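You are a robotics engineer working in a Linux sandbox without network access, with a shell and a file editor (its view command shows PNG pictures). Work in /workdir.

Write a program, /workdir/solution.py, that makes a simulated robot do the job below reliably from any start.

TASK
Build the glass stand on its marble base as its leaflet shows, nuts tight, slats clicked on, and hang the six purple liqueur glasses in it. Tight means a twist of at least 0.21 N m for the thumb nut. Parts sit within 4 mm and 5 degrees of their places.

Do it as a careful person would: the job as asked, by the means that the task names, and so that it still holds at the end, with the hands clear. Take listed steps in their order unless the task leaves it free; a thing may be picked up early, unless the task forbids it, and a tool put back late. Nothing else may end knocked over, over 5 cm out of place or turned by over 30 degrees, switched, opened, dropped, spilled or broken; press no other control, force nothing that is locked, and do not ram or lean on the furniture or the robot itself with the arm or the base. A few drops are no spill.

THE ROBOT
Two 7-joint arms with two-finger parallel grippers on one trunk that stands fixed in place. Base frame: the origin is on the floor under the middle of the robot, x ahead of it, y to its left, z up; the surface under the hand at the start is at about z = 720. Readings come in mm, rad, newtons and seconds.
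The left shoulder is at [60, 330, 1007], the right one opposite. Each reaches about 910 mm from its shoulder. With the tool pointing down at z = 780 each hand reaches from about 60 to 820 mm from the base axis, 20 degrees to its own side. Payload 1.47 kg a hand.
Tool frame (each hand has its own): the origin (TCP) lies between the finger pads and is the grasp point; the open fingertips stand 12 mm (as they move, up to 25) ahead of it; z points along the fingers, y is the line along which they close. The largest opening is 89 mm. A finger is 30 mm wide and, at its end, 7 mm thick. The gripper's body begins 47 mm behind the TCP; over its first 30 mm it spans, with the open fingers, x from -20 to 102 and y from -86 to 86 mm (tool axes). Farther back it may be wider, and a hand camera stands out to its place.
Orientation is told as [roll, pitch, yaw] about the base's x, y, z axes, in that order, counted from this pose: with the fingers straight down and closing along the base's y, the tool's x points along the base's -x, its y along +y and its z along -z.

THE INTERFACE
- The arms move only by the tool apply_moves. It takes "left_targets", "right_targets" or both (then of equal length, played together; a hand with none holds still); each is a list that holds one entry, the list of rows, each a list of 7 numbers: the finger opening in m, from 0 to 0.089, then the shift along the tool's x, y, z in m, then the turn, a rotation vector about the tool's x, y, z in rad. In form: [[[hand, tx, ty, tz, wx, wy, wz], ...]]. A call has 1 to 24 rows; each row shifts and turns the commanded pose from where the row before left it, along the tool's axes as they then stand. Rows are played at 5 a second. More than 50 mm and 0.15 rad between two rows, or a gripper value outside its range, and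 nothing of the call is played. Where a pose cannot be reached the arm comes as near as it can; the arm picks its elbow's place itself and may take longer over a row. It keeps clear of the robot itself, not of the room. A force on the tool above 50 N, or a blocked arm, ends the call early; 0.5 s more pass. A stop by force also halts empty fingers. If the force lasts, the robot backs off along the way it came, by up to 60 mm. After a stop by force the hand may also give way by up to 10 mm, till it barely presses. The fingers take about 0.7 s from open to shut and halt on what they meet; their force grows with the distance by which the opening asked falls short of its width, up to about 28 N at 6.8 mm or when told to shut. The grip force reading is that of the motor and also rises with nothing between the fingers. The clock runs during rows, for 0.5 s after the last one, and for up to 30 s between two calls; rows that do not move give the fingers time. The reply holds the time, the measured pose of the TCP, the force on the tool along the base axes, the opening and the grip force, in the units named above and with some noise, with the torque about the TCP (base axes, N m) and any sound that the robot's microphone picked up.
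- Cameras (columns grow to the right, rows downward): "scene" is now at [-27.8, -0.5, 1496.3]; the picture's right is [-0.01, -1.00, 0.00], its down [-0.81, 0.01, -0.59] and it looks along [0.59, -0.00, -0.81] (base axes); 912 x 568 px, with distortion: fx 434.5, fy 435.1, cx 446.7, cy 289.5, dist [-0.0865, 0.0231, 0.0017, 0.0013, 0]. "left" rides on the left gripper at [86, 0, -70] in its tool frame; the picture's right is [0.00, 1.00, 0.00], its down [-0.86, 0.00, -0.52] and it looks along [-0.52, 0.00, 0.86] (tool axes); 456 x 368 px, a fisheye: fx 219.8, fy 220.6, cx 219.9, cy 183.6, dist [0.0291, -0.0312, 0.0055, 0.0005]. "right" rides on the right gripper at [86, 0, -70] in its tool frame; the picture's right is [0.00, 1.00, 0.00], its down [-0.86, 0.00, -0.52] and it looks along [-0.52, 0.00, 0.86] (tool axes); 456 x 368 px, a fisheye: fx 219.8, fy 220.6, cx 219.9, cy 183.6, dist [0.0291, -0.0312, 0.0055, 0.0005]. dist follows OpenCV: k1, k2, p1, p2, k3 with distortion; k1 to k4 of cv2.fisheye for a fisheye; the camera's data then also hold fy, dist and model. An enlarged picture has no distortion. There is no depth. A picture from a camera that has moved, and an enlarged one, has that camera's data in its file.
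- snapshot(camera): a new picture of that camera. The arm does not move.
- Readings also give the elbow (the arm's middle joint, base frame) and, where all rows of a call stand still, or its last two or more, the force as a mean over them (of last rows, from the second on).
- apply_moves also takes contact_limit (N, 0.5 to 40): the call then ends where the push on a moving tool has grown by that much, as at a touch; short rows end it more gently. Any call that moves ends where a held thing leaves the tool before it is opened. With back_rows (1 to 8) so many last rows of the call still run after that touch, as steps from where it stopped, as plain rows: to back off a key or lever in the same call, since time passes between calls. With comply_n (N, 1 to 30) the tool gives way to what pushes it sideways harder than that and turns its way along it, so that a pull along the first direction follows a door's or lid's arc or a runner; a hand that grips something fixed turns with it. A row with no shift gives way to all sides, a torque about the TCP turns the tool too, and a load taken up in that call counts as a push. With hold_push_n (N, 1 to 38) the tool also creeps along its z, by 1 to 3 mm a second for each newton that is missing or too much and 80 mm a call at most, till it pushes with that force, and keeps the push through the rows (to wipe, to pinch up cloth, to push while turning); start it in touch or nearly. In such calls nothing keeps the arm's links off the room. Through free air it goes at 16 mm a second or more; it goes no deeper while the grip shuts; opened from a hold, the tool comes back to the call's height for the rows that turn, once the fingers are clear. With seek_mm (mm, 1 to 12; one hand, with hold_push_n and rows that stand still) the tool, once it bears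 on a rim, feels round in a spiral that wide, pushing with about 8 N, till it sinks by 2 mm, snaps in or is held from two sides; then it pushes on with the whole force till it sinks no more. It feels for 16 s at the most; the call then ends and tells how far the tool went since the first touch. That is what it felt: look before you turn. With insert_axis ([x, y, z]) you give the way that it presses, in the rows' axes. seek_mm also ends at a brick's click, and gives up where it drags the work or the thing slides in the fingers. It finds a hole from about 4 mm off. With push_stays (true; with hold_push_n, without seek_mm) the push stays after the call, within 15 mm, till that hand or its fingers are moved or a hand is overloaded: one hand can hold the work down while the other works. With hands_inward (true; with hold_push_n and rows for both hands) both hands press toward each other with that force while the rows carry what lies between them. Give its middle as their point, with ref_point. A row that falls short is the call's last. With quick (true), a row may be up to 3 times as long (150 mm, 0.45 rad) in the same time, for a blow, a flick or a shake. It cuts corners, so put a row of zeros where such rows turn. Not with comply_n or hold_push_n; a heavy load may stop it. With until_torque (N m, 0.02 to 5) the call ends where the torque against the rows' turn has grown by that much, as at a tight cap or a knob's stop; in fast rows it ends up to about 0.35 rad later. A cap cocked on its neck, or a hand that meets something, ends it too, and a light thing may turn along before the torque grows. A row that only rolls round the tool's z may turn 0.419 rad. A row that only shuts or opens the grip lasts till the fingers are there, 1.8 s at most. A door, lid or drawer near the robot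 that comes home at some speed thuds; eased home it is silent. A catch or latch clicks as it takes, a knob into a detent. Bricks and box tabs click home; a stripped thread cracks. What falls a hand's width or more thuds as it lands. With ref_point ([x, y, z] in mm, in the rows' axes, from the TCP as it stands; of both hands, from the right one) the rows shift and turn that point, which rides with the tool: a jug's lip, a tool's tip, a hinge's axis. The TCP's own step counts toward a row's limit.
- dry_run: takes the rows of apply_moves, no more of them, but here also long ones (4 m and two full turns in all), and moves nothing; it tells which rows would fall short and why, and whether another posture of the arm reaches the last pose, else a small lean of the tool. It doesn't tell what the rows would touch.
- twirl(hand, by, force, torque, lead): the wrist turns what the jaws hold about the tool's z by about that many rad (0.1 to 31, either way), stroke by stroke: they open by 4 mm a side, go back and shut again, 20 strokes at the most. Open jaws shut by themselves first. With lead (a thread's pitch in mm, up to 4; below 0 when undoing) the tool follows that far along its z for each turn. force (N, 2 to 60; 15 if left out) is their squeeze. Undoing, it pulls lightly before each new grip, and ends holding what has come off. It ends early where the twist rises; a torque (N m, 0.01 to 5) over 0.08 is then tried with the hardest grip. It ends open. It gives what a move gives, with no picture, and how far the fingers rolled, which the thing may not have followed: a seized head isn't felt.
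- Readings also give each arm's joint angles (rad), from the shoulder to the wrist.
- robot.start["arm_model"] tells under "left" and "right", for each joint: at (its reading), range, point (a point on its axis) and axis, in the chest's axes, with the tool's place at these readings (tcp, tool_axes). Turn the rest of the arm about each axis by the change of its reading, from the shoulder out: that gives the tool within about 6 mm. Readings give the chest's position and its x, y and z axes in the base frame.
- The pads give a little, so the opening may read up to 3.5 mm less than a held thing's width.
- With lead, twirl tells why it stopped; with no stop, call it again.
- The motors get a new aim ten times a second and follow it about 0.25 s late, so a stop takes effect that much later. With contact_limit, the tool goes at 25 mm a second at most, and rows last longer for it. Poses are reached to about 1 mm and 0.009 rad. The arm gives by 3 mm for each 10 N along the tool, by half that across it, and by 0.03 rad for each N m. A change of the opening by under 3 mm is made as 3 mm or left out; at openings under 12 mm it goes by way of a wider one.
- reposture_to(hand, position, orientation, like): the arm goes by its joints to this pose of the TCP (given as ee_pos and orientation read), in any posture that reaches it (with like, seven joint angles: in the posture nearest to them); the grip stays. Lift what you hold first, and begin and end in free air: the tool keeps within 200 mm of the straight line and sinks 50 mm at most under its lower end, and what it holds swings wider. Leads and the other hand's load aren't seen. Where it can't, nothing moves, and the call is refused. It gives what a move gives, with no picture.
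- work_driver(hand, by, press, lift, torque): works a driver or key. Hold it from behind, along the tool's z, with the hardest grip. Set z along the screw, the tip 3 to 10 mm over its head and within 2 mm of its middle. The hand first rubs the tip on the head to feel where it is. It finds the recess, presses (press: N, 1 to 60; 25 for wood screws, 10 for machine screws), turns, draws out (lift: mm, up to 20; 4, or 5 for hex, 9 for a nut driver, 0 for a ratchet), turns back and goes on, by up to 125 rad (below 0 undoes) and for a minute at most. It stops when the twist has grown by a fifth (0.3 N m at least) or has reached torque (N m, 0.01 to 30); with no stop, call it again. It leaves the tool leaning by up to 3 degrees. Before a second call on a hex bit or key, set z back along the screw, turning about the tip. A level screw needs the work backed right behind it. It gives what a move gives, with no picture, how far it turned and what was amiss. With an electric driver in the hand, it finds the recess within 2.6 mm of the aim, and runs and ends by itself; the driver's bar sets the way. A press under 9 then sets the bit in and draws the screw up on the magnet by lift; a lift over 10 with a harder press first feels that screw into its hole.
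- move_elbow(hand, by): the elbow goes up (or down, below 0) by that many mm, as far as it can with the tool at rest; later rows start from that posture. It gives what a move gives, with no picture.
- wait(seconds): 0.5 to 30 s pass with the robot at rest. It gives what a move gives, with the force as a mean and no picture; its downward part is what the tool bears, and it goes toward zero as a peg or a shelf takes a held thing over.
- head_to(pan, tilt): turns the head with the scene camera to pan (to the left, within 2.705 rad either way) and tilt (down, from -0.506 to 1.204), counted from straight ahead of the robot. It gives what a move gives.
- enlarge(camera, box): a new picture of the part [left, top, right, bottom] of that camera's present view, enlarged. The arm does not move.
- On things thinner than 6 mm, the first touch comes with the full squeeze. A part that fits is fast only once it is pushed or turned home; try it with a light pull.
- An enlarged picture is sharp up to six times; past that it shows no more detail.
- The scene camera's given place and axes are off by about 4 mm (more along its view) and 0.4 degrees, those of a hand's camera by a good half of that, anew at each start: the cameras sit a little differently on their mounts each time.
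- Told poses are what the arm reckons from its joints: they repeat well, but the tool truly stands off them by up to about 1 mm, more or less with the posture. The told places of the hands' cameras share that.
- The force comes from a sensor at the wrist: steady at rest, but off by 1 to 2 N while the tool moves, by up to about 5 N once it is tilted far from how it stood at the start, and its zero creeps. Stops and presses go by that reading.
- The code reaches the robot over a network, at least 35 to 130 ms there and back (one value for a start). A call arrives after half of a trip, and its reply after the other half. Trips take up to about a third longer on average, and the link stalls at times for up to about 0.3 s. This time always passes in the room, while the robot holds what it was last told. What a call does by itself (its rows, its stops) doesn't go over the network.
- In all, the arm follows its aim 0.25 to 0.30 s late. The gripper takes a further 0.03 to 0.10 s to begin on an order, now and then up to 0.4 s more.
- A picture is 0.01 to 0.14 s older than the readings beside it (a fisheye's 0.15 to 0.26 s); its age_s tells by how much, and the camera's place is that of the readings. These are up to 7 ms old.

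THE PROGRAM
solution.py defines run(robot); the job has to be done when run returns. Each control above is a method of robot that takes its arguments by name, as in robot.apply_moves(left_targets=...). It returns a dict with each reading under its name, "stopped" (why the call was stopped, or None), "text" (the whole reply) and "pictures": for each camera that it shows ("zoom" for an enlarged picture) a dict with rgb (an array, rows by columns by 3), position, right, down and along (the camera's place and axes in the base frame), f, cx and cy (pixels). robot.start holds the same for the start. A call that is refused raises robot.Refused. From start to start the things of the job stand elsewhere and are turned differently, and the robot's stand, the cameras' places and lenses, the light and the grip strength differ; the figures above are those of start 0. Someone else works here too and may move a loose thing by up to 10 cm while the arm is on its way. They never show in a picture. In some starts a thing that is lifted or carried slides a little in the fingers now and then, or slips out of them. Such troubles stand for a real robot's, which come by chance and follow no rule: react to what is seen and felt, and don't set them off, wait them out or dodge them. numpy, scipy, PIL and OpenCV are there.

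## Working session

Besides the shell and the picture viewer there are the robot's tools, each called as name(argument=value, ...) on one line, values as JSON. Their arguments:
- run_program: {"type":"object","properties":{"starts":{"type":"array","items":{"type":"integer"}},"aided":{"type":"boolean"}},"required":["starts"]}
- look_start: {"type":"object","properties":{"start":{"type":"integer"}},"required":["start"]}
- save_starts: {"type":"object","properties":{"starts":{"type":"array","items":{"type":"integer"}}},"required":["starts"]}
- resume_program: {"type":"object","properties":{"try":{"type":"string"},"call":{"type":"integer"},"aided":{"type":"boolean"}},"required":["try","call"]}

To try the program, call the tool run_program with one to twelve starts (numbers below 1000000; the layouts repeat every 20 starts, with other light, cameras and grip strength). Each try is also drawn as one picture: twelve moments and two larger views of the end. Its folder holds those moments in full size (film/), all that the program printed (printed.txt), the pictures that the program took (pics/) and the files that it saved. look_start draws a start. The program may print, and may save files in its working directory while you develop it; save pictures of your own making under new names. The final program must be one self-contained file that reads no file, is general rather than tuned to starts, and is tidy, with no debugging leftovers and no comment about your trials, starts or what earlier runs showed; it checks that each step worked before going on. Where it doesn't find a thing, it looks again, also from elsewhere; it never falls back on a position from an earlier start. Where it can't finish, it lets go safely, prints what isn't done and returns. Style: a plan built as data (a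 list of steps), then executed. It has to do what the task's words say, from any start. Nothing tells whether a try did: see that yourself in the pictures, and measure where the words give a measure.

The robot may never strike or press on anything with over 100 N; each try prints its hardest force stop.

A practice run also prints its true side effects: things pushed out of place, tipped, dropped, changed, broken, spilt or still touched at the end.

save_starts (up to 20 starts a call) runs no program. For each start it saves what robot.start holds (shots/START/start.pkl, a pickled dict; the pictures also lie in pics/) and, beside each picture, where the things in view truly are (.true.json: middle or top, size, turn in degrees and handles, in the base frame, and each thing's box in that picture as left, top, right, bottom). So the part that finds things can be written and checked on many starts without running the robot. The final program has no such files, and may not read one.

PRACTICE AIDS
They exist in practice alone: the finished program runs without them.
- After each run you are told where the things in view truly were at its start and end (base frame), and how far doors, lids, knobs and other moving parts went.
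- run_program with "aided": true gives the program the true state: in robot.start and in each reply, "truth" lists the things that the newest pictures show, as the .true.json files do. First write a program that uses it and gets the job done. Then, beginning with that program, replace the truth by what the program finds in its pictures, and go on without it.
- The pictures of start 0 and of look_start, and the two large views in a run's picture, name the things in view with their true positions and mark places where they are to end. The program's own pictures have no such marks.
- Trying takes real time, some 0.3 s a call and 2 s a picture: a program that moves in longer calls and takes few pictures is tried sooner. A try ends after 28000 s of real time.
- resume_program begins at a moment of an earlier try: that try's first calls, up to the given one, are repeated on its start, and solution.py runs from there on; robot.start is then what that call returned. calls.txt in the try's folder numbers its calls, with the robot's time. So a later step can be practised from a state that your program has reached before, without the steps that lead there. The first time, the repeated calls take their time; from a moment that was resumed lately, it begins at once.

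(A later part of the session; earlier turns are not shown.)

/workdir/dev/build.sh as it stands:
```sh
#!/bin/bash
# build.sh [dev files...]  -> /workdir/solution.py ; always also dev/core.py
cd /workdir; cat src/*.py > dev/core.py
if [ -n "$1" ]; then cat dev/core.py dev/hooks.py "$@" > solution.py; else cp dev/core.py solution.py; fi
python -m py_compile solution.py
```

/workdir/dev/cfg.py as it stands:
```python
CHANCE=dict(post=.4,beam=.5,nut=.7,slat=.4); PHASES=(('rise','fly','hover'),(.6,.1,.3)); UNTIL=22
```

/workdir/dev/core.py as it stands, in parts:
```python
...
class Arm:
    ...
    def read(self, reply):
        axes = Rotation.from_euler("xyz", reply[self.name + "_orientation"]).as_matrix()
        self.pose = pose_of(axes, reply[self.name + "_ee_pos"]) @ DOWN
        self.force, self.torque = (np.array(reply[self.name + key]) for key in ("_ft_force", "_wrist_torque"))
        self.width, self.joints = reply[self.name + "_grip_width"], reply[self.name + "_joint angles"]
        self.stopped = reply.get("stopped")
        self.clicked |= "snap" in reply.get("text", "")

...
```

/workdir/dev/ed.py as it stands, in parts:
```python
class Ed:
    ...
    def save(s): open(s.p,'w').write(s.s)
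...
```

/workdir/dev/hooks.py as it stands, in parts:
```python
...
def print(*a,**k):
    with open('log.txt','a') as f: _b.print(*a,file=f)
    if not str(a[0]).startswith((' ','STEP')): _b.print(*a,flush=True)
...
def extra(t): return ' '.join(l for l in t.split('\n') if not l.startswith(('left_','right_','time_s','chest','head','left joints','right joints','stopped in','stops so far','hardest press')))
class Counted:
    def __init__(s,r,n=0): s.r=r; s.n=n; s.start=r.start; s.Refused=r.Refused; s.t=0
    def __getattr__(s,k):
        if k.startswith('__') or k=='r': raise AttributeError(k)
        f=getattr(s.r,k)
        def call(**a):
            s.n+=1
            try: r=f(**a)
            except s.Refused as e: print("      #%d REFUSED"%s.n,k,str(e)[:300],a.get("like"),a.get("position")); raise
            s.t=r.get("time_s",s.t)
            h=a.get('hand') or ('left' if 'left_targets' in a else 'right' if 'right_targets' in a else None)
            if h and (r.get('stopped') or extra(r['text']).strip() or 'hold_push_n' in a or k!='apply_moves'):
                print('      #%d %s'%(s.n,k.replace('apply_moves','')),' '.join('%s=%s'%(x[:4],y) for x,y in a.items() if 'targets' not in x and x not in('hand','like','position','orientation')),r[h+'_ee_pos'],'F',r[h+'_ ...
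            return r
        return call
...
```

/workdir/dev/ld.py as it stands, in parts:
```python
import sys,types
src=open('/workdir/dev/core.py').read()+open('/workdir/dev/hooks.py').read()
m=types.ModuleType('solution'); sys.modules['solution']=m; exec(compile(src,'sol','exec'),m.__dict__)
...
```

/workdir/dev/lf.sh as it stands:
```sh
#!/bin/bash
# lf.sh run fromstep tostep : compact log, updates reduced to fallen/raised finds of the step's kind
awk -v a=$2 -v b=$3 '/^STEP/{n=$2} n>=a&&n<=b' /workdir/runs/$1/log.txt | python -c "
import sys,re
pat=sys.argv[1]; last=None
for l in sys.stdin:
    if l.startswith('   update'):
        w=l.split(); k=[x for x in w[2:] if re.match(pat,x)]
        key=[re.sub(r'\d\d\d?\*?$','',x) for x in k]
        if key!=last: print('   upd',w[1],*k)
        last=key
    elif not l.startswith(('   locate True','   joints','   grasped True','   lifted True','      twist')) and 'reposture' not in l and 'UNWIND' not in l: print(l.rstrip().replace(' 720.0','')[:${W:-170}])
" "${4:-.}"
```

```bash
cd /workdir; grep -l -i 'crack' runs/0[34]*/log.txt | head; grep -h -o 'heard: .*' runs/041*/log.txt runs/039*/log.txt | sort | uniq -c; for s in runs/041*; do echo -n "$(grep -c snap $s/log.txt) "; done; echo; python - <<'EOF'
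import glob,re
for f in sorted(glob.glob('/workdir/runs/041*/log.txt')):
    out=[];cur=[]
    for l in open(f):
        if l.startswith('STEP'):
            if cur: out.append(max(cur)); cur=[]
        if 'twist' in l and l.startswith('      twist'): cur.append(float(l.split()[1]))
    print(f[-16:-8],out,end='; ')
EOF
grep -h -B3 -A3 'seek=' runs/041_start310/log.txt | cut -c1-200
```

```text
     92 heard: snap
      2 heard: thud
      1 heard: thud, thud
4 4 4 0 4 4 4 4 4 4 4 4 
start300 [0.32, 0.32]; start301 [0.37, 0.33]; start302 [0.36, 0.37]; start303 [0.38]; start304 [0.35, 0.39]; start305 [0.37, 0.38]; start306 [0.33, 0.34]; start307 [0.37, 0.33]; start308 [0.38, 0.29]; start309 [0.35, 0.33]; start310 [0.38, 0.34]; start311 [0.33, 0.35];    hold  (0.1 -0.3 33.7|-.002 .003 -.001) -> (0.3 -0.2 34.0|-.002 .004 -.002) q0.96 d68
   aim  (518.6 -39.6|0.039) -> (518.7 -39.9 719.4|0 0 .039) q0.92 d[69]
      #470  cont=4 [545.0, -38.5, 916.7] F [0.1, 0.5, -0.7] w 24.1 | row 4 (right hand): TOUCH | 
      #471  hold=12 seek=3 [544.7, -38.3, 904.0] F [0.0, 0.4, 0.2] w 24.1 | row 8 (right hand): it sank and bears again, or is held from two sides | the right tool went since the first touch: [-0.3, -
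   seated  (544.7 -38.3 904.0|-.003 -.005 .038) home (544.8 -38.6 903.4|-.002 -.004 .037)
   measure (544.6 -38.9 869.4|0 0 .039) -> (544.9 -38.7 869.8|0.002 .005 .041) q0.98 d[70]
STEP 12 click on slat 3  call 475 t 754 real 961
--
   hold  (0.4 0.1 33.7|-.001 .002 -.003) -> (0.4 -.0 33.6|-.001 .002 -.003) q0.94 d76
   aim  (517.9 -39.3|0.039) -> (518.3 -39.7 719.5|0 0 .038) q0.86 d[77]
      #512  cont=4 [492.9, -39.8, 916.4] F [-0.1, 0.2, -0.6] w 24.1 | row 5 (right hand): TOUCH | 
      #513  hold=12 seek=3 [493.4, -41.5, 904.4] F [-3.4, 2.5, 5.8] w 24.1 |  | the right tool went since the first touch: [0.6, -2.0, -0.5]
   seated  (493.4 -41.5 904.4|0.009 -.006 .037) home (492.7 -40.6 903.1|-.001 -.002 .035)
      #514  hold=12 [493.4, -41.0, 904.3] F [-5.8, 0.8, 11.6] w 24.1 |  | 
      #515  hold=20 [493.3, -40.3, 902.6] F [-9.0, -0.5, 18.8] w 24.1 |  | heard: snap
--
   hold  (0.0 0.2 33.7|-.002 .002 0) -> (0.0 0.1 33.8|-.002 .002 -.001) q0.96 d89
   aim  (518.6 -39.6|0.036) -> (518.9 -40.0 719.3|0 0 .038) q0.88 d[90]
      #580  cont=4 [441.3, -42.9, 916.7] F [0.5, 0.7, -0.9] w 24.1 | row 4 (right hand): TOUCH | 
      #581  hold=12 seek=3 [441.2, -41.7, 904.4] F [-4.9, 0.3, 7.6] w 24.1 |  | the right tool went since the first touch: [0.1, -0.1, -0.5]
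   seated  (441.2 -41.7 904.4|-.019 .002 .028) home (440.9 -43.0 903.1|-.002 -.002 .037)
      #582  hold=12 [441.2, -41.3, 904.2] F [-6.7, -1.4, 11.7] w 24.1 |  | 
      #583  hold=20 [441.4, -41.0, 902.6] F [-9.6, -1.7, 19.2] w 24.1 |  | heard: snap
```

```bash
cd /workdir; mkdir -p data/src041; cp src/*.py data/src041/; python - <<'EOF'
p='/workdir/dev/hooks.py'; s=open(p).read()
s=s.replace("            s.n+=1\n","            s.n+=1\n            if _time.time()-_T0>CAP: raise Capped()\n")
s=s.replace("class Counted:","class Capped(BaseException): pass\nCAP=1e9\nclass Counted:")
open(p,'w').write(s)
p='/workdir/dev/drop3.py'; s=open(p).read()
s+="    except Capped: print('CAPPED')\n"
open(p,'w').write(s)
EOF
echo "CHANCE=dict(post=.7,beam=.5,nut=.9,slat=.4); PHASES=(('rise','fly','hover'),(.9,.1,.0)); UNTIL=10; CAP=3300" > dev/cfg.py; dev/build.sh dev/drop3.py dev/cfg.py
```

```text
(no output)
```

run_program(starts=[332,333,334,335,336,337,338,339,321,322,324,331])

```text
start 332: the program ran to its end; ended at 1061 s after 534 calls; force stops 0; side effects: none; picture: runs/042_start332/film.png
truly, at the start (base frame, mm): 
truly, at the end (base frame, mm): 
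DROP beam rise at [ 564. -148.  866.] stand [  34. -119.  146.]
Trying to lay the beam on the studs: the beam slipped out of the fingers.
DROP nut rise at [397. 171. 865.] stand [-117.  208.  144.]
Trying to set the far nut on its stud: the nut slipped out of the fingers.
DROP nut rise at [510. 268. 905.] stand [ -0. 299. 185.]
Trying to set the near nut on its stud: the nut slipped out of the fingers.
END call 534 t 1061 real 2343

start 333: the program ran to its end; ended at 808 s after 477 calls; force stops 0; side effects: none; picture: runs/042_start333/film.png
truly, at the start (base frame, mm): 
truly, at the end (base frame, mm): 
DROP nut rise at [352. 192. 904.] stand [-146.  103.  184.]
Trying to set the far nut on its stud: the nut slipped out of the fingers.
DROP nut rise at [695. 243. 884.] stand [199. 126. 164.]
Trying to set the near nut on its stud: the nut slipped out of the fingers.
END call 477 t 808 real 1275

start 334: the program ran to its end; ended at 1404 s after 649 calls; force stops 0; side effects: rack post3 tipped; rack post3 was pushed out of place; stems nut1 was dropped, not set down; stems nut0 was dropped, not set down; stems beam was dropped, not set down; stems post1 was dropped, not set down; picture: runs/042_start334/film.png
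truly, at the start (base frame, mm): 
truly, at the end (base frame, mm): 
DROP post rise at [429. 276. 885.] stand [-77. 289. 165.]
Trying to stand the near post in its socket: the post slipped out of the fingers.
DROP beam rise at [ 450. -140.  906.] stand [ -47. -127.  185.]
Trying to lay the beam on the studs: the beam slipped out of the fingers.
DROP nut rise at [ 302. -121.  904.] stand [-195. -112.  182.]
Trying to set the far nut on its stud: the nut slipped out of the fingers.
DROP nut rise at [616. 155. 903.] stand [111. 172. 183.]
Trying to set the near nut on its stud: the nut slipped out of the fingers.
CAPPED

start 335: the program ran to its end; ended at 737 s after 420 calls; force stops 0; side effects: none; picture: runs/042_start335/film.png
truly, at the start (base frame, mm): 
truly, at the end (base frame, mm): 
DROP nut rise at [256. 183. 904.] stand [-169.  165.  183.]
Trying to set the far nut on its stud: the nut slipped out of the fingers.
DROP nut rise at [242. 312. 885.] stand [-183.  293.  164.]
Trying to set the near nut on its stud: the nut slipped out of the fingers.
END call 420 t 737 real 1168

start 336: the program ran to its end; ended at 1092 s after 308 calls; force stops 0; side effects: none; picture: runs/042_start336/film.png
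truly, at the start (base frame, mm): 
truly, at the end (base frame, mm): 
DROP post rise at [490. 236. 866.] stand [ 68. 256. 146.]
Trying to stand the far post in its socket: the post slipped out of the fingers.
Trying to stand the near post in its socket: the post slipped out of the fingers.
Trying to stand the near post in its socket: no loose post is to be seen.
CAPPED

start 337: the program ran to its end; ended at 1091 s after 307 calls; force stops 0; side effects: none; picture: runs/042_start337/film.png
truly, at the start (base frame, mm): 
truly, at the end (base frame, mm): 
DROP post rise at [606. 150. 865.] stand [106. 104. 145.]
Trying to stand the far post in its socket: the post slipped out of the fingers.
Trying to stand the near post in its socket: no loose post is to be seen.
Trying to stand the near post in its socket: no loose post is to be seen.
CAPPED

start 338: the program ran to its end; ended at 1092 s after 302 calls; force stops 0; side effects: none; picture: runs/042_start338/film.png
truly, at the start (base frame, mm): 
truly, at the end (base frame, mm): 
DROP post rise at [489. 226. 886.] stand [ 39. 250. 166.]
Trying to stand the far post in its socket: the post slipped out of the fingers.
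DROP post rise at [ 288. -128.  905.] stand [-196.  -83.  184.]
Trying to stand the near post in its socket: the post slipped out of the fingers.
Trying to stand the near post in its socket: no loose post is to be seen.
CAPPED

start 339: the program ran to its end; ended at 664 s after 196 calls; force stops 0; side effects: none; picture: runs/042_start339/film.png
truly, at the start (base frame, mm): 
truly, at the end (base frame, mm): 
DROP post rise at [423. 324. 865.] stand [-38. 239. 145.]
Trying to stand the far post in its socket: the post slipped out of the fingers.
Trying to stand the far post in its socket: something is in the way.
Trying to stand the far post in its socket: something is in the way.
Trying to stand the far post in its socket: something is in the way.
Trying to stand the far post in its socket: something is in the way.
FAILED could not stand the far post in its socket

start 321: the program ran to its end; ended at 1364 s after 605 calls; force stops 0; side effects: stems nut0 is still touched; picture: runs/042_start321/film.png
truly, at the start (base frame, mm): 
truly, at the end (base frame, mm): 
DROP post rise at [554. 217. 905.] stand [180. 145. 185.]
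Trying to stand the far post in its socket: the post slipped out of the fingers.
Trying to stand the far post in its socket: the post slipped out of the fingers.
DROP nut rise at [579. 317. 885.] stand [208. 243. 164.]
Trying to set the far nut on its stud: the nut slipped out of the fingers.
DROP nut rise at [357. 352. 885.] stand [-13. 285. 164.]
Trying to set the near nut on its stud: the nut slipped out of the fingers.
CAPPED

start 322: the program ran to its end; ended at 1377 s after 736 calls; force stops 0; side effects: stems nut0 on the floor; picture: runs/042_start322/film.png
truly, at the start (base frame, mm): 
truly, at the end (base frame, mm): 
DROP post rise at [557. 328. 905.] stand [140. 259. 185.]
Trying to stand the far post in its socket: the post slipped out of the fingers.
DROP post rise at [490. 279. 866.] stand [ 72. 209. 146.]
Trying to stand the near post in its socket: the post slipped out of the fingers.
DROP nut rise at [328. 349. 866.] stand [-88. 281. 145.]
Trying to set the far nut on its stud: the nut slipped out of the fingers.
DROP nut rise at [250. -41. 884.] stand [-169. -110.  164.]
Trying to set the near nut on its stud: the nut slipped out of the fingers.
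Trying to set the near nut on its stud: no loose nut is to be seen.
Trying to set the near nut on its stud: no loose nut is to be seen.
Trying to set the near nut on its stud: no loose nut is to be seen.
Trying to set the near nut on its stud: no loose nut is to be seen.
FAILED could not set the near nut on its stud

start 324: the program ran to its end; ended at 1121 s after 312 calls; force stops 0; side effects: none; picture: runs/042_start324/film.png
truly, at the start (base frame, mm): 
truly, at the end (base frame, mm): 
DROP post rise at [658. 382. 847.] stand [191. 244. 127.]
Trying to stand the far post in its socket: the post slipped out of the fingers.
Trying to stand the near post in its socket: no loose post is to be seen.
Trying to stand the near post in its socket: no loose post is to be seen.
CAPPED

start 331: the program ran to its end; ended at 1205 s after 517 calls; force stops 0; side effects: none; picture: runs/042_start331/film.png
truly, at the start (base frame, mm): 
truly, at the end (base frame, mm): 
DROP post fly at [400. 192. 905.] stand [-52.  58. 185.]
Trying to stand the near post in its socket: the post slipped out of the fingers.
Trying to stand the near post in its socket: the post slipped out of the fingers.
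DROP nut rise at [424. 406. 846.] stand [-47. 272. 126.]
Trying to set the near nut on its stud: the nut slipped out of the fingers.
END call 517 t 1205 real 2976
```

```bash
cd /workdir; for s in 337 324; do echo == $s; W=150 dev/lf.sh 042_start$s 3 4 'p|lp' | grep -v -E 'hold|aim|seated|measure|#' | head -24; done; python - <<'EOF'
from PIL import Image
ims=[]
for s in (336,337,338,324,339,334):
    im=Image.open(f'/workdir/runs/042_start{s}/film.png').crop((0,600,640,1000)); ims.append(im)
m=Image.new('RGB',(1280,1200))
for i,im in enumerate(ims): m.paste(im,(i%2*640,i//2*400))
m.save('/tmp/m.png')
EOF
```

```text
== 337
STEP 3 stand the far post in its socket  call 20 t 19 real 68
   upd d10 p(606,150)92* p(504,310)69
   grasp left post (606.1 149.6|-.020) tool (606.1 149.6 829.8|0 0 1.551) room 35.8 play 9 wrist 1.87
   close (606.1 149.6|-.020) -> (606.1 149.6|-.021) q0.62 d11
DROP post rise at [606. 150. 865.] stand [106. 104. 145.]
Trying to stand the far post in its socket: the post slipped out of the fingers.
   upd d15 lp^(548,79)77* p(508,312)83*
   upd d17 lp^(548,79)82* p(503,309)69*
   LODGED None (-2.7 8.2 -1.9|0.316 -0.232 0.102) q0.28 d[18]
   upd d19 lp^(548,79)82 p(508,312)87*
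   grasp left post (507.5 311.9|0.305) tool (507.5 311.9 829.8|0 0 1.876) room 21.8 play 9 wrist 1.92
   close (507.5 311.9|0.305) -> (507.0 312.1|0.317) q0.61 d21
STEP 4 stand the near post in its socket  call 94 t 186 real 575
   LODGED None (1.2 2.0 4.4|0.015 0.343 .043) q0.28 d[28]
   upd d29 lp^(548,79)97*
   grasp left lying post (548.4 79.2 740.0|0 0 -2.146) tool (546.3 75.9 775.8|0.420 -0.272 0.996) room 6.6 play 9 wrist 1.48
   close (548.4 79.2 740.0|0 0 -2.146) -> (564.8 104.9 740.0|0 0 0.995) q0.83 d31
   grasped False w 32.8
   upd d33 lp^(549,79)97*
   upd d34 lp^(549,80)92*
   grasp left lying post (548.6 79.6 740.0|0 0 -2.145) tool (546.5 76.3 775.8|0.420 -0.272 0.996) room 6.6 play 9 wrist 1.48
   close (548.6 79.6 740.0|0 0 -2.145) -> (565.1 105.1 740.0|0 0 0.996) q0.82 d35
   upd d36
   grasped False w 32.8
== 324
STEP 3 stand the far post in its socket  call 20 t 19 real 96
   upd d10 p(658,381)92* p(511,439)91*
   grasp left post (658.1 381.3|0.534) tool (658.1 381.3 829.8|0 0 0.534) room 42.7 play 9 wrist 0.45
   close (658.1 381.3|0.534) -> (658.5 381.7|0.550) q0.62 d11
DROP post rise at [658. 382. 847.] stand [191. 244. 127.]
Trying to stand the far post in its socket: the post slipped out of the fingers.
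   upd d15 lp(708,478)74* p(516,443)87*
   upd d17 lp(708,477)77* p(516,442)87*
   LODGED None (2.9 -3.2 22.9|-.016 -0.381 .007) q0.24 d[18]
   upd d19 lp(708,477)77 p(512,439)85*
   upd d20 lp(708,477)77 p(511,440)63*
   grasp left post (511.4 439.9|-0.102) tool (511.4 439.9 829.8|0 0 1.469) room 49.2 play 9 wrist 1.23
   close (511.4 439.9|-0.102) -> (511.5 439.4|-.079) q0.70 d21
STEP 4 stand the near post in its socket  call 95 t 188 real 643
   LODGED None (2.4 -3.5 -1.6|-.026 -.016 -0.135) q0.32 d[28]
   SET ASIDE lying post (707.9 477.4|1.392)
   upd d29 lp(700,473)98*
   upd d30 lp(700,474)95*
   grasp left lying post (699.9 473.5 722.5|0.034 -.006 1.395) tool (702.5 488.1 767.5|-.015 .003 1.395) room 55.2 play 9 wrist 1.15
   close (699.9 473.5 722.5|0.034 -.006 1.395) -> (699.7 472.1 719.6|0 0 1.397) q0.89 d31
   upd d33
   put down  (589.8 -30.8 808.3|0.004 -.066 3.141)
   upd d35 lp(608,-30)99*
   upd d36 lp(608,-29)98*
```

View /tmp/m.png

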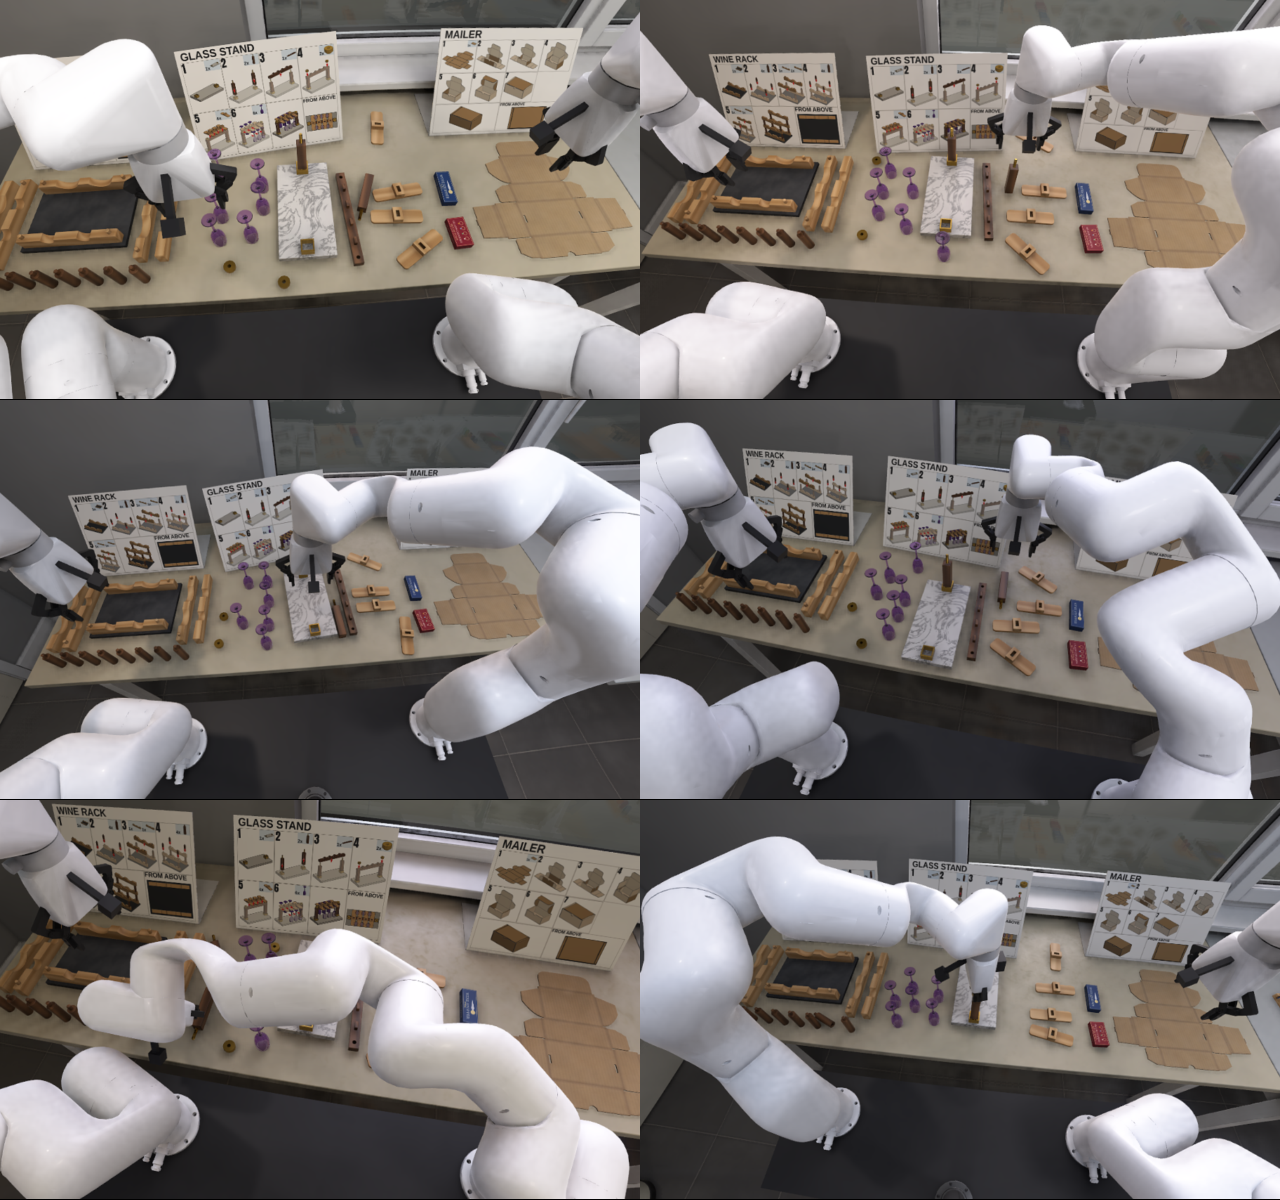

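```bash
cd /workdir; for s in 336 338 324 339 321 322 331 334; do echo == $s; grep -E 'grasp .*lying post|grasped False|SEARCH|Trying|SET ASIDE' -A1 runs/042_start$s/log.txt | grep -E 'lying post|close|False|SEARCH|Trying|ASIDE' | sed 's/ 720.0//g; s/tool.*room/room/' | cut -c1-120 | head -14; done
```

```text
== 336
Trying to stand the far post in its socket: the post slipped out of the fingers.
   SET ASIDE lying post (428.5 282.7 727.4|0.075 .074 2.347)
   grasp left lying post (428.6 283.1 727.4|0.075 .074 2.347) room 18.9 play 9 wrist 2.47
   close (428.6 283.1 727.4|0.075 .074 2.347) -> (427.9 283.1 727.4|0.075 .074 2.348) q0.95 d33
   grasp left lying post (571.1 -190.8|1.568) room 22.2 play 9 wrist 2.36
   close (571.1 -190.8|1.568) -> (570.8 -190.2|1.570) q0.98 d39
Trying to stand the near post in its socket: the post slipped out of the fingers.
   grasp right lying post (445.5 -180.3|2.804) room 6.6 play 9 wrist 0.71
   close (445.5 -180.3|2.804) -> (476.1 -191.1|-0.337) q0.78 d51
   grasped False w 32.6
   grasp right lying post (445.3 -180.2|2.804) room 6.6 play 9 wrist 0.71
   close (445.3 -180.2|2.804) -> (476.2 -191.1|-0.338) q0.79 d55
   grasped False w 32.6
   SEARCH post
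== 338
Trying to stand the far post in its socket: the post slipped out of the fingers.
   SET ASIDE lying post (530.2 293.6 729.4|0.140 -.002 1.555)
   grasp left lying post (530.4 289.7 737.2|0.245 -.004 1.554) room 14.5 play 9 wrist 1.66
   close (530.4 289.7 737.2|0.245 -.004 1.554) -> (530.6 290.6 737.2|0.245 -.004 1.554) q0.89 d33
   grasp right lying post (289.9 -129.5|1.571) room 17.6 play 9 wrist 2.30
   close (289.9 -129.5|1.571) -> (290.3 -129.6|1.572) q0.83 d39
Trying to stand the near post in its socket: the post slipped out of the fingers.
   SET ASIDE lying post (408.4 -120.0|0.083)
   SEARCH post
   SET ASIDE lying post (408.1 -120.0|0.084)
   SEARCH post
Trying to stand the near post in its socket: no loose post is to be seen.
== 324
Trying to stand the far post in its socket: the post slipped out of the fingers.
   SET ASIDE lying post (707.9 477.4|1.392)
   grasp left lying post (699.9 473.5 722.5|0.034 -.006 1.395) room 55.2 play 9 wrist 1.15
   close (699.9 473.5 722.5|0.034 -.006 1.395) -> (699.7 472.1 719.6|0 0 1.397) q0.89 d31
   grasp right lying post (607.9 -29.3|-3.140) room 17.2 play 9 wrist 0.52
   close (607.9 -29.3|-3.140) -> (641.3 -29.3|0.005) q0.77 d37
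   grasped False w 32.9
   grasp right lying post (607.9 -29.2|-3.140) room 17.2 play 9 wrist 0.52
   close (607.9 -29.2|-3.140) -> (641.5 -29.2|0.006) q0.77 d41
   grasped False w 32.9
   SEARCH post
Trying to stand the near post in its socket: no loose post is to be seen.
   grasp right lying post (607.9 -29.2|-3.140) room 17.2 play 9 wrist 0.52
   close (607.9 -29.2|-3.140) -> (641.6 -29.3|0.005) q0.78 d61
== 339
Trying to stand the far post in its socket: the post slipped out of the fingers.
   grasped False w 33.3
   SET ASIDE lying post (561.4 301.4|-0.460)
   grasp left lying post (559.0 303.2 721.4|0.016 .031 -0.461) room 14.1 play 9 wrist 5.89
   close (559.0 303.2 721.4|0.016 .031 -0.461) -> (559.1 302.5 719.9|0 0 -0.463) q0.89 d27
   grasp right lying post (328.4 350.1|3.139) room 25.4 play 9 wrist 1.23
Trying to stand the far post in its socket: something is in the way.
   grasp right lying post (328.1 350.3|3.138) room 25.4 play 9 wrist 1.23
Trying to stand the far post in its socket: something is in the way.
   grasp right lying post (328.0 350.1|3.138) room 25.4 play 9 wrist 1.23
Trying to stand the far post in its socket: something is in the way.
   grasp right lying post (328.2 350.0|3.139) room 25.4 play 9 wrist 1.23
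Trying to stand the far post in its socket: something is in the way.
== 321
Trying to stand the far post in its socket: the post slipped out of the fingers.
Trying to stand the far post in its socket: the post slipped out of the fingers.
   SET ASIDE glass (283.7 279.8|0)
   SET ASIDE lying post (614.3 289.6|1.008)
   grasp left lying post (613.8 289.1|1.009) room 7.4 play 9 wrist 1.09
   close (613.8 289.1|1.009) -> (613.2 290.0|1.010) q0.89 d40
   grasp left lying post (248.4 347.8|-1.577) room 18.0 play 9 wrist 1.49
   close (248.4 347.8|-1.577) -> (247.8 348.3|-1.576) q0.72 d46
   SET ASIDE lying post (281.7 240.9 720.3|-.006 -.041 -2.645)
   SET ASIDE glass (302.0 188.8|0)
   grasp left lying post (280.0 240.9|-2.640) room 21.0 play 9 wrist 0.90
   close (280.0 240.9|-2.640) -> (277.7 242.3|-2.645) q0.87 d69
Trying to set the far nut on its stud: the nut slipped out of the fingers.
Trying to set the near nut on its stud: the nut slipped out of the fingers.
== 322
Trying to stand the far post in its socket: the post slipped out of the fingers.
   SET ASIDE lying post (629.1 383.0|0.665)
   grasp left lying post (628.9 382.5|0.666) room 23.2 play 9 wrist 0.63
   close (628.9 382.5|0.666) -> (629.0 383.1|0.670) q0.81 d33
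   grasp left lying post (482.5 298.1|-0.526) room 9.7 play 9 wrist 2.69
   close (482.5 298.1|-0.526) -> (482.5 297.8|-0.529) q0.81 d39
Trying to stand the near post in its socket: the post slipped out of the fingers.
Trying to set the far nut on its stud: the nut slipped out of the fingers.
   SET ASIDE nut (228.8 73.8|-0.319)
Trying to set the near nut on its stud: the nut slipped out of the fingers.
   SEARCH nut
Trying to set the near nut on its stud: no loose nut is to be seen.
   SEARCH nut
Trying to set the near nut on its stud: no loose nut is to be seen.
== 331
Trying to stand the near post in its socket: the post slipped out of the fingers.
   SET ASIDE lying post (406.1 354.3 721.4|-.034 -.007 1.764)
   grasp left lying post (406.3 354.2 721.4|-.034 -.007 1.764) room 3.8 play 9 wrist 1.64
   close (406.3 354.2 721.4|-.034 -.007 1.764) -> (406.0 355.4|1.763) q0.88 d31
   grasp right lying post (610.1 -88.0 721.4|0.030 -.018 -2.095) room 19.3 play 9 wrist 2.48
   close (610.1 -88.0 721.4|0.030 -.018 -2.095) -> (662.8 -0.7 722.5|0 0 1.052) q0.87 d37
   grasped False w 32.8
   grasp right lying post (644.5 -31.1 721.4|0.030 -.017 -2.093) room 21.8 play 9 wrist 2.54
   close (644.5 -31.1 721.4|0.030 -.017 -2.093) -> (644.4 -32.8 721.4|0.030 -.017 -2.091) q0.87 d41
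Trying to stand the near post in its socket: the post slipped out of the fingers.
   SEARCH post
   grasp right lying post (657.2 -60.6|-1.813) room 14.9 play 9 wrist 2.21
   close (657.2 -60.6|-1.813) -> (657.5 -61.5 721.4|0.034 -.008 -1.813) q0.89 d55
Trying to set the near nut on its stud: the nut slipped out of the fingers.
== 334
Trying to stand the near post in its socket: the post slipped out of the fingers.
   SET ASIDE lying post (440.9 290.8 737.3|0.242 .039 1.732)
   grasp left lying post (440.9 290.8 737.3|0.242 .039 1.732) room 10.6 play 9 wrist 1.94
   close (440.9 290.8 737.3|0.242 .039 1.732) -> (441.3 292.6 737.3|0.242 .039 1.730) q0.86 d31
   grasp left lying post (319.9 228.5|1.573) room 35.0 play 9 wrist 1.86
   close (319.9 228.5|1.573) -> (320.1 228.6|1.572) q0.96 d37
Trying to lay the beam on the studs: the beam slipped out of the fingers.
   SET ASIDE nut (312.4 -21.8|-.037)
Trying to set the far nut on its stud: the nut slipped out of the fingers.
   SET ASIDE glass (545.5 109.6|0)
Trying to set the near nut on its stud: the nut slipped out of the fingers.
   SET ASIDE nut (669.8 165.8|-.032)
   SET ASIDE glass (545.7 200.5|0)
   SET ASIDE nut (670.1 166.0|-.034)
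```

```bash
cd /workdir; sed -n 360,384p src/a_geometry.py; cat dev/vw.py; cd dev; python mo.py 4 42/324:36,37 42/337:31 42/336:51 42/331:37 42/338:45,46 42/339:31; W=190 ./lf.sh 042_start339 3 3 'lp' | sed -n '14,32p'
```

```text
KINDS = (POST, BEAM, NUT, SLAT, GLASS)
STUD = Kind("stud", 2, stud_shape(POST_LENGTH + BEAM_HEIGHT + 1), np.pi / 12, 1, [])

LYING_POST = POST.toppled("lying post", 2 * np.pi, 72, [
    ("walnut", 1, at_heights(lattice(range(-65, 40, 20), (-6, 6)), 24)),
    ("brass", 0.6, at_heights(lattice((50, 56, 62, 68), (0,)), 15)),
    ("walnut", -0.5, at_heights(lattice((-55, -15, 25), (-25, 25)) + [(-86, 0), (58, -12), (58, 12)], 12))],
    [(0, pitch) for pitch in (0, -0.14, -0.28, -0.42, 0.14)], 0.65,
    grips=slanted(24, (12, -8), 14, (0.8, 0.5, -0.5)), spare_grips=level(24, (-10, -45, 25), 10))
LYING_BEAM = BEAM.toppled("lying beam", 2 * np.pi, 240, [
    ("walnut", 1, at_heights(lattice((-12, -2), np.linspace(-128, 128, 9)), 24)),
    ("walnut", 0.5, at_heights(lattice((11,), TENON_X), 16)),
    ("walnut", -0.5, at_heights(lattice((-30, 18), (-125, -52, 0, 52, 125)), 12)),
    ("walnut", -0.3, at_heights(lattice((-7,), (-144, 144)), 12))],
    sure=0.65, yaw=np.pi / 2,
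    grips=[(width, frame(y=y) @ tips) for width, tips in slanted(16.6, (16.5,), 9, (-0.55,)) for y in TENON_X[1:3]],
    spare_grips=[(32, frame(0, y, 4, yaw)) for y, yaw in product(TENON_X[1:3], (np.pi / 2, -np.pi / 2))])
LYING_GLASS = GLASS.toppled("lying glass", 2 * np.pi, 48, [
    ("purple", 1, at_heights(lattice((-48, -36, -24), (-9, 0, 9)), 22)),
    ("purple", 0.5, at_heights(lattice((0, 15, 30, 45, 54), (0,)), 20)),
    ("purple", -0.5, at_heights(lattice((15, 35), (-14, 14)) + [(-68, 0), (-35, -28), (-35, 28)], 18))],
    [(0, pitch) for pitch in (0, -0.11, -0.22, 0.15)], 0.6,
    grips=slanted(35, (-37,), 14.5, (0.9, -0.6)), spare_grips=level(35, (-35,), 8))
LYING_NUT = NUT.toppled("lying nut", 2 * np.pi, 1, [
    ("brass", 1, at_heights(lattice((-2, 2), (-5, 0, 5)), 16)),
from ld import *
import json,glob,re,functools
@functools.cache
def thumbs(run):
    fs=sorted(glob.glob('/workdir/runs/%s/pics/*_zoom.png'%run))
    return fs,np.array([np.asarray(Image.open(f).convert('RGB').resize((24,24),Image.BOX),float) for f in fs])
@functools.cache
def jobof(run): return ck(run,2 if glob.glob("/workdir/runs/%s/ck02*"%run) else 1)
def picfile(run,d):
    f=glob.glob('/workdir/runs/%s/d%03d_*'%(run,d))[0]; t=np.asarray(Image.open(f).resize((24,24),Image.BOX),float)
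    fs,ts=thumbs(run); return fs[np.abs(ts-t)[...,[0,2]].mean((1,2,3)).argmin()]
def viewf(run,f,arm,width=None):
    pic=json.load(open(f[:-3]+'json')); pic['rgb']=np.asarray(Image.open(f).convert('RGB'))
    a=jobof(run).arms[arm=='right']; tool=camera_pose(pic)@inverse(a.mount)
    hand=[] if width is None else [box_solid(tool,l-1.5,h+1.5) for l,h in finger_boxes(width)]+[box_solid(tool,(-32,-54,-250),(32,54,-49))]
    return View(pic,a.camera,hand),tool
def view(run,d,arm,width=None): return viewf(run,picfile(run,d),arm,width)
def nums(s): return [float(x) for x in re.findall(r'-?\d*\.?\d+',s)]
def holdpose(s):
    a=nums(s); return tool_at(a[:3],0,(a[3],a[4],0)) @ frame(yaw=0) if False else a
def holds(prefix,kindname=None):
    """(run,arm,kind,n,d,before,after,q)"""
    for f in sorted(glob.glob('/workdir/runs/%s_*/log.txt'%prefix)):
        run=f.split('/')[-2]
        for l in open(f):
            m=re.match(r'   grasp (\w+) (\w+)',l)
            if m: arm,kind=m.groups();n=0
            m=re.match(r'   hold  \((.*?)\) -> \((.*?)\) q([\d.]+) d(\d+)',l)
            if m:
                if kindname in (None,kind): yield run,arm,kind,n,int(m[4]),nums(m[1]),nums(m[2]),float(m[3])
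                n+=1
def aspose(a):
    # inverse of hooks.P for a held part (z axis down in the tool frame)
    best=None
    p=tool_at(a[:3],a[5],(a[3],a[4],0))
    for _ in range(3): p=p@frame(yaw=-wrap(a[5]-heading(p)))
    return p
def overlay(v,shape,pose,name,scale=2):
    im=cv2.resize(v.rgb,None,fx=scale,fy=scale,interpolation=cv2.INTER_CUBIC)
    pts=match_edges(v,shape,pose,3)[0]
    for u in v.project(carry(pose,pts))[::2]: cv2.circle(im,tuple(np.round(((u+.5)*scale-.5)*16).astype(int)),10,(0,255,0),-1,cv2.LINE_AA,4)
    Image.fromarray(im).save('/workdir/view/'+name); return '/workdir/view/'+name
   upd d23 lp(563,301)91* lp(518,370)83*
   upd d24 lp(561,301)93* lp(518,370)87*
   SET ASIDE lying post (561.4 301.4|-0.460)
   upd d25 lp(559,303)92* lp(514,372)91*
   upd d26 lp(559,303)92* lp(515,372)85*
   grasp left lying post (559.0 303.2 721.4|0.016 .031 -0.461) tool (575.1 295.2 765.3|0.038 .076 -0.461) room 14.1 play 9 wrist 5.89
   close (559.0 303.2 721.4|0.016 .031 -0.461) -> (559.1 302.5 719.9|0 0 -0.463) q0.89 d27
   hold  (14.6 0.2 45.1|0.005 -.051 .002) -> (14.2 0.4 44.3|0.004 -.062 .002) q0.98 d28
   upd d29 lp(515,369)83*
   hold  (14.2 0.4 44.3|0.004 -.062 .002) -> (15.0 -0.3 44.4|0.005 -.059 .001) q0.95 d30
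      #100  cont=2.5 [313.6, 350.0, 764.7] F [-0.4, 0.0, -0.4] w 24.0 | row 7 (left hand): TOUCH |
   put down  (310.0 350.2 809.7|0 -.058 3.138)
   upd d31 lp(328,350)96* lp(513,371)71*
   grasp right lying post (328.4 350.1|3.139) tool (304.6 350.2 755.8|-.001 -0.500 -.003) room 25.4 play 9 wrist 1.23
      #112  cont=5.0 [283.5, 350.0, 828.6] F [0.4, -0.3, 0.4] w 32.8 |  | right hand out of reach, approached as far as the arm can: row 8 (row 8: the arm would meet the other arm; short by 
   grasped something is in the way w 32.8
Trying to stand the far post in its socket: something is in the way.
   upd d35 lp(329,352)96* lp(518,374)79*
   upd d36 lp(330,352)97* lp(517,374)76*
```

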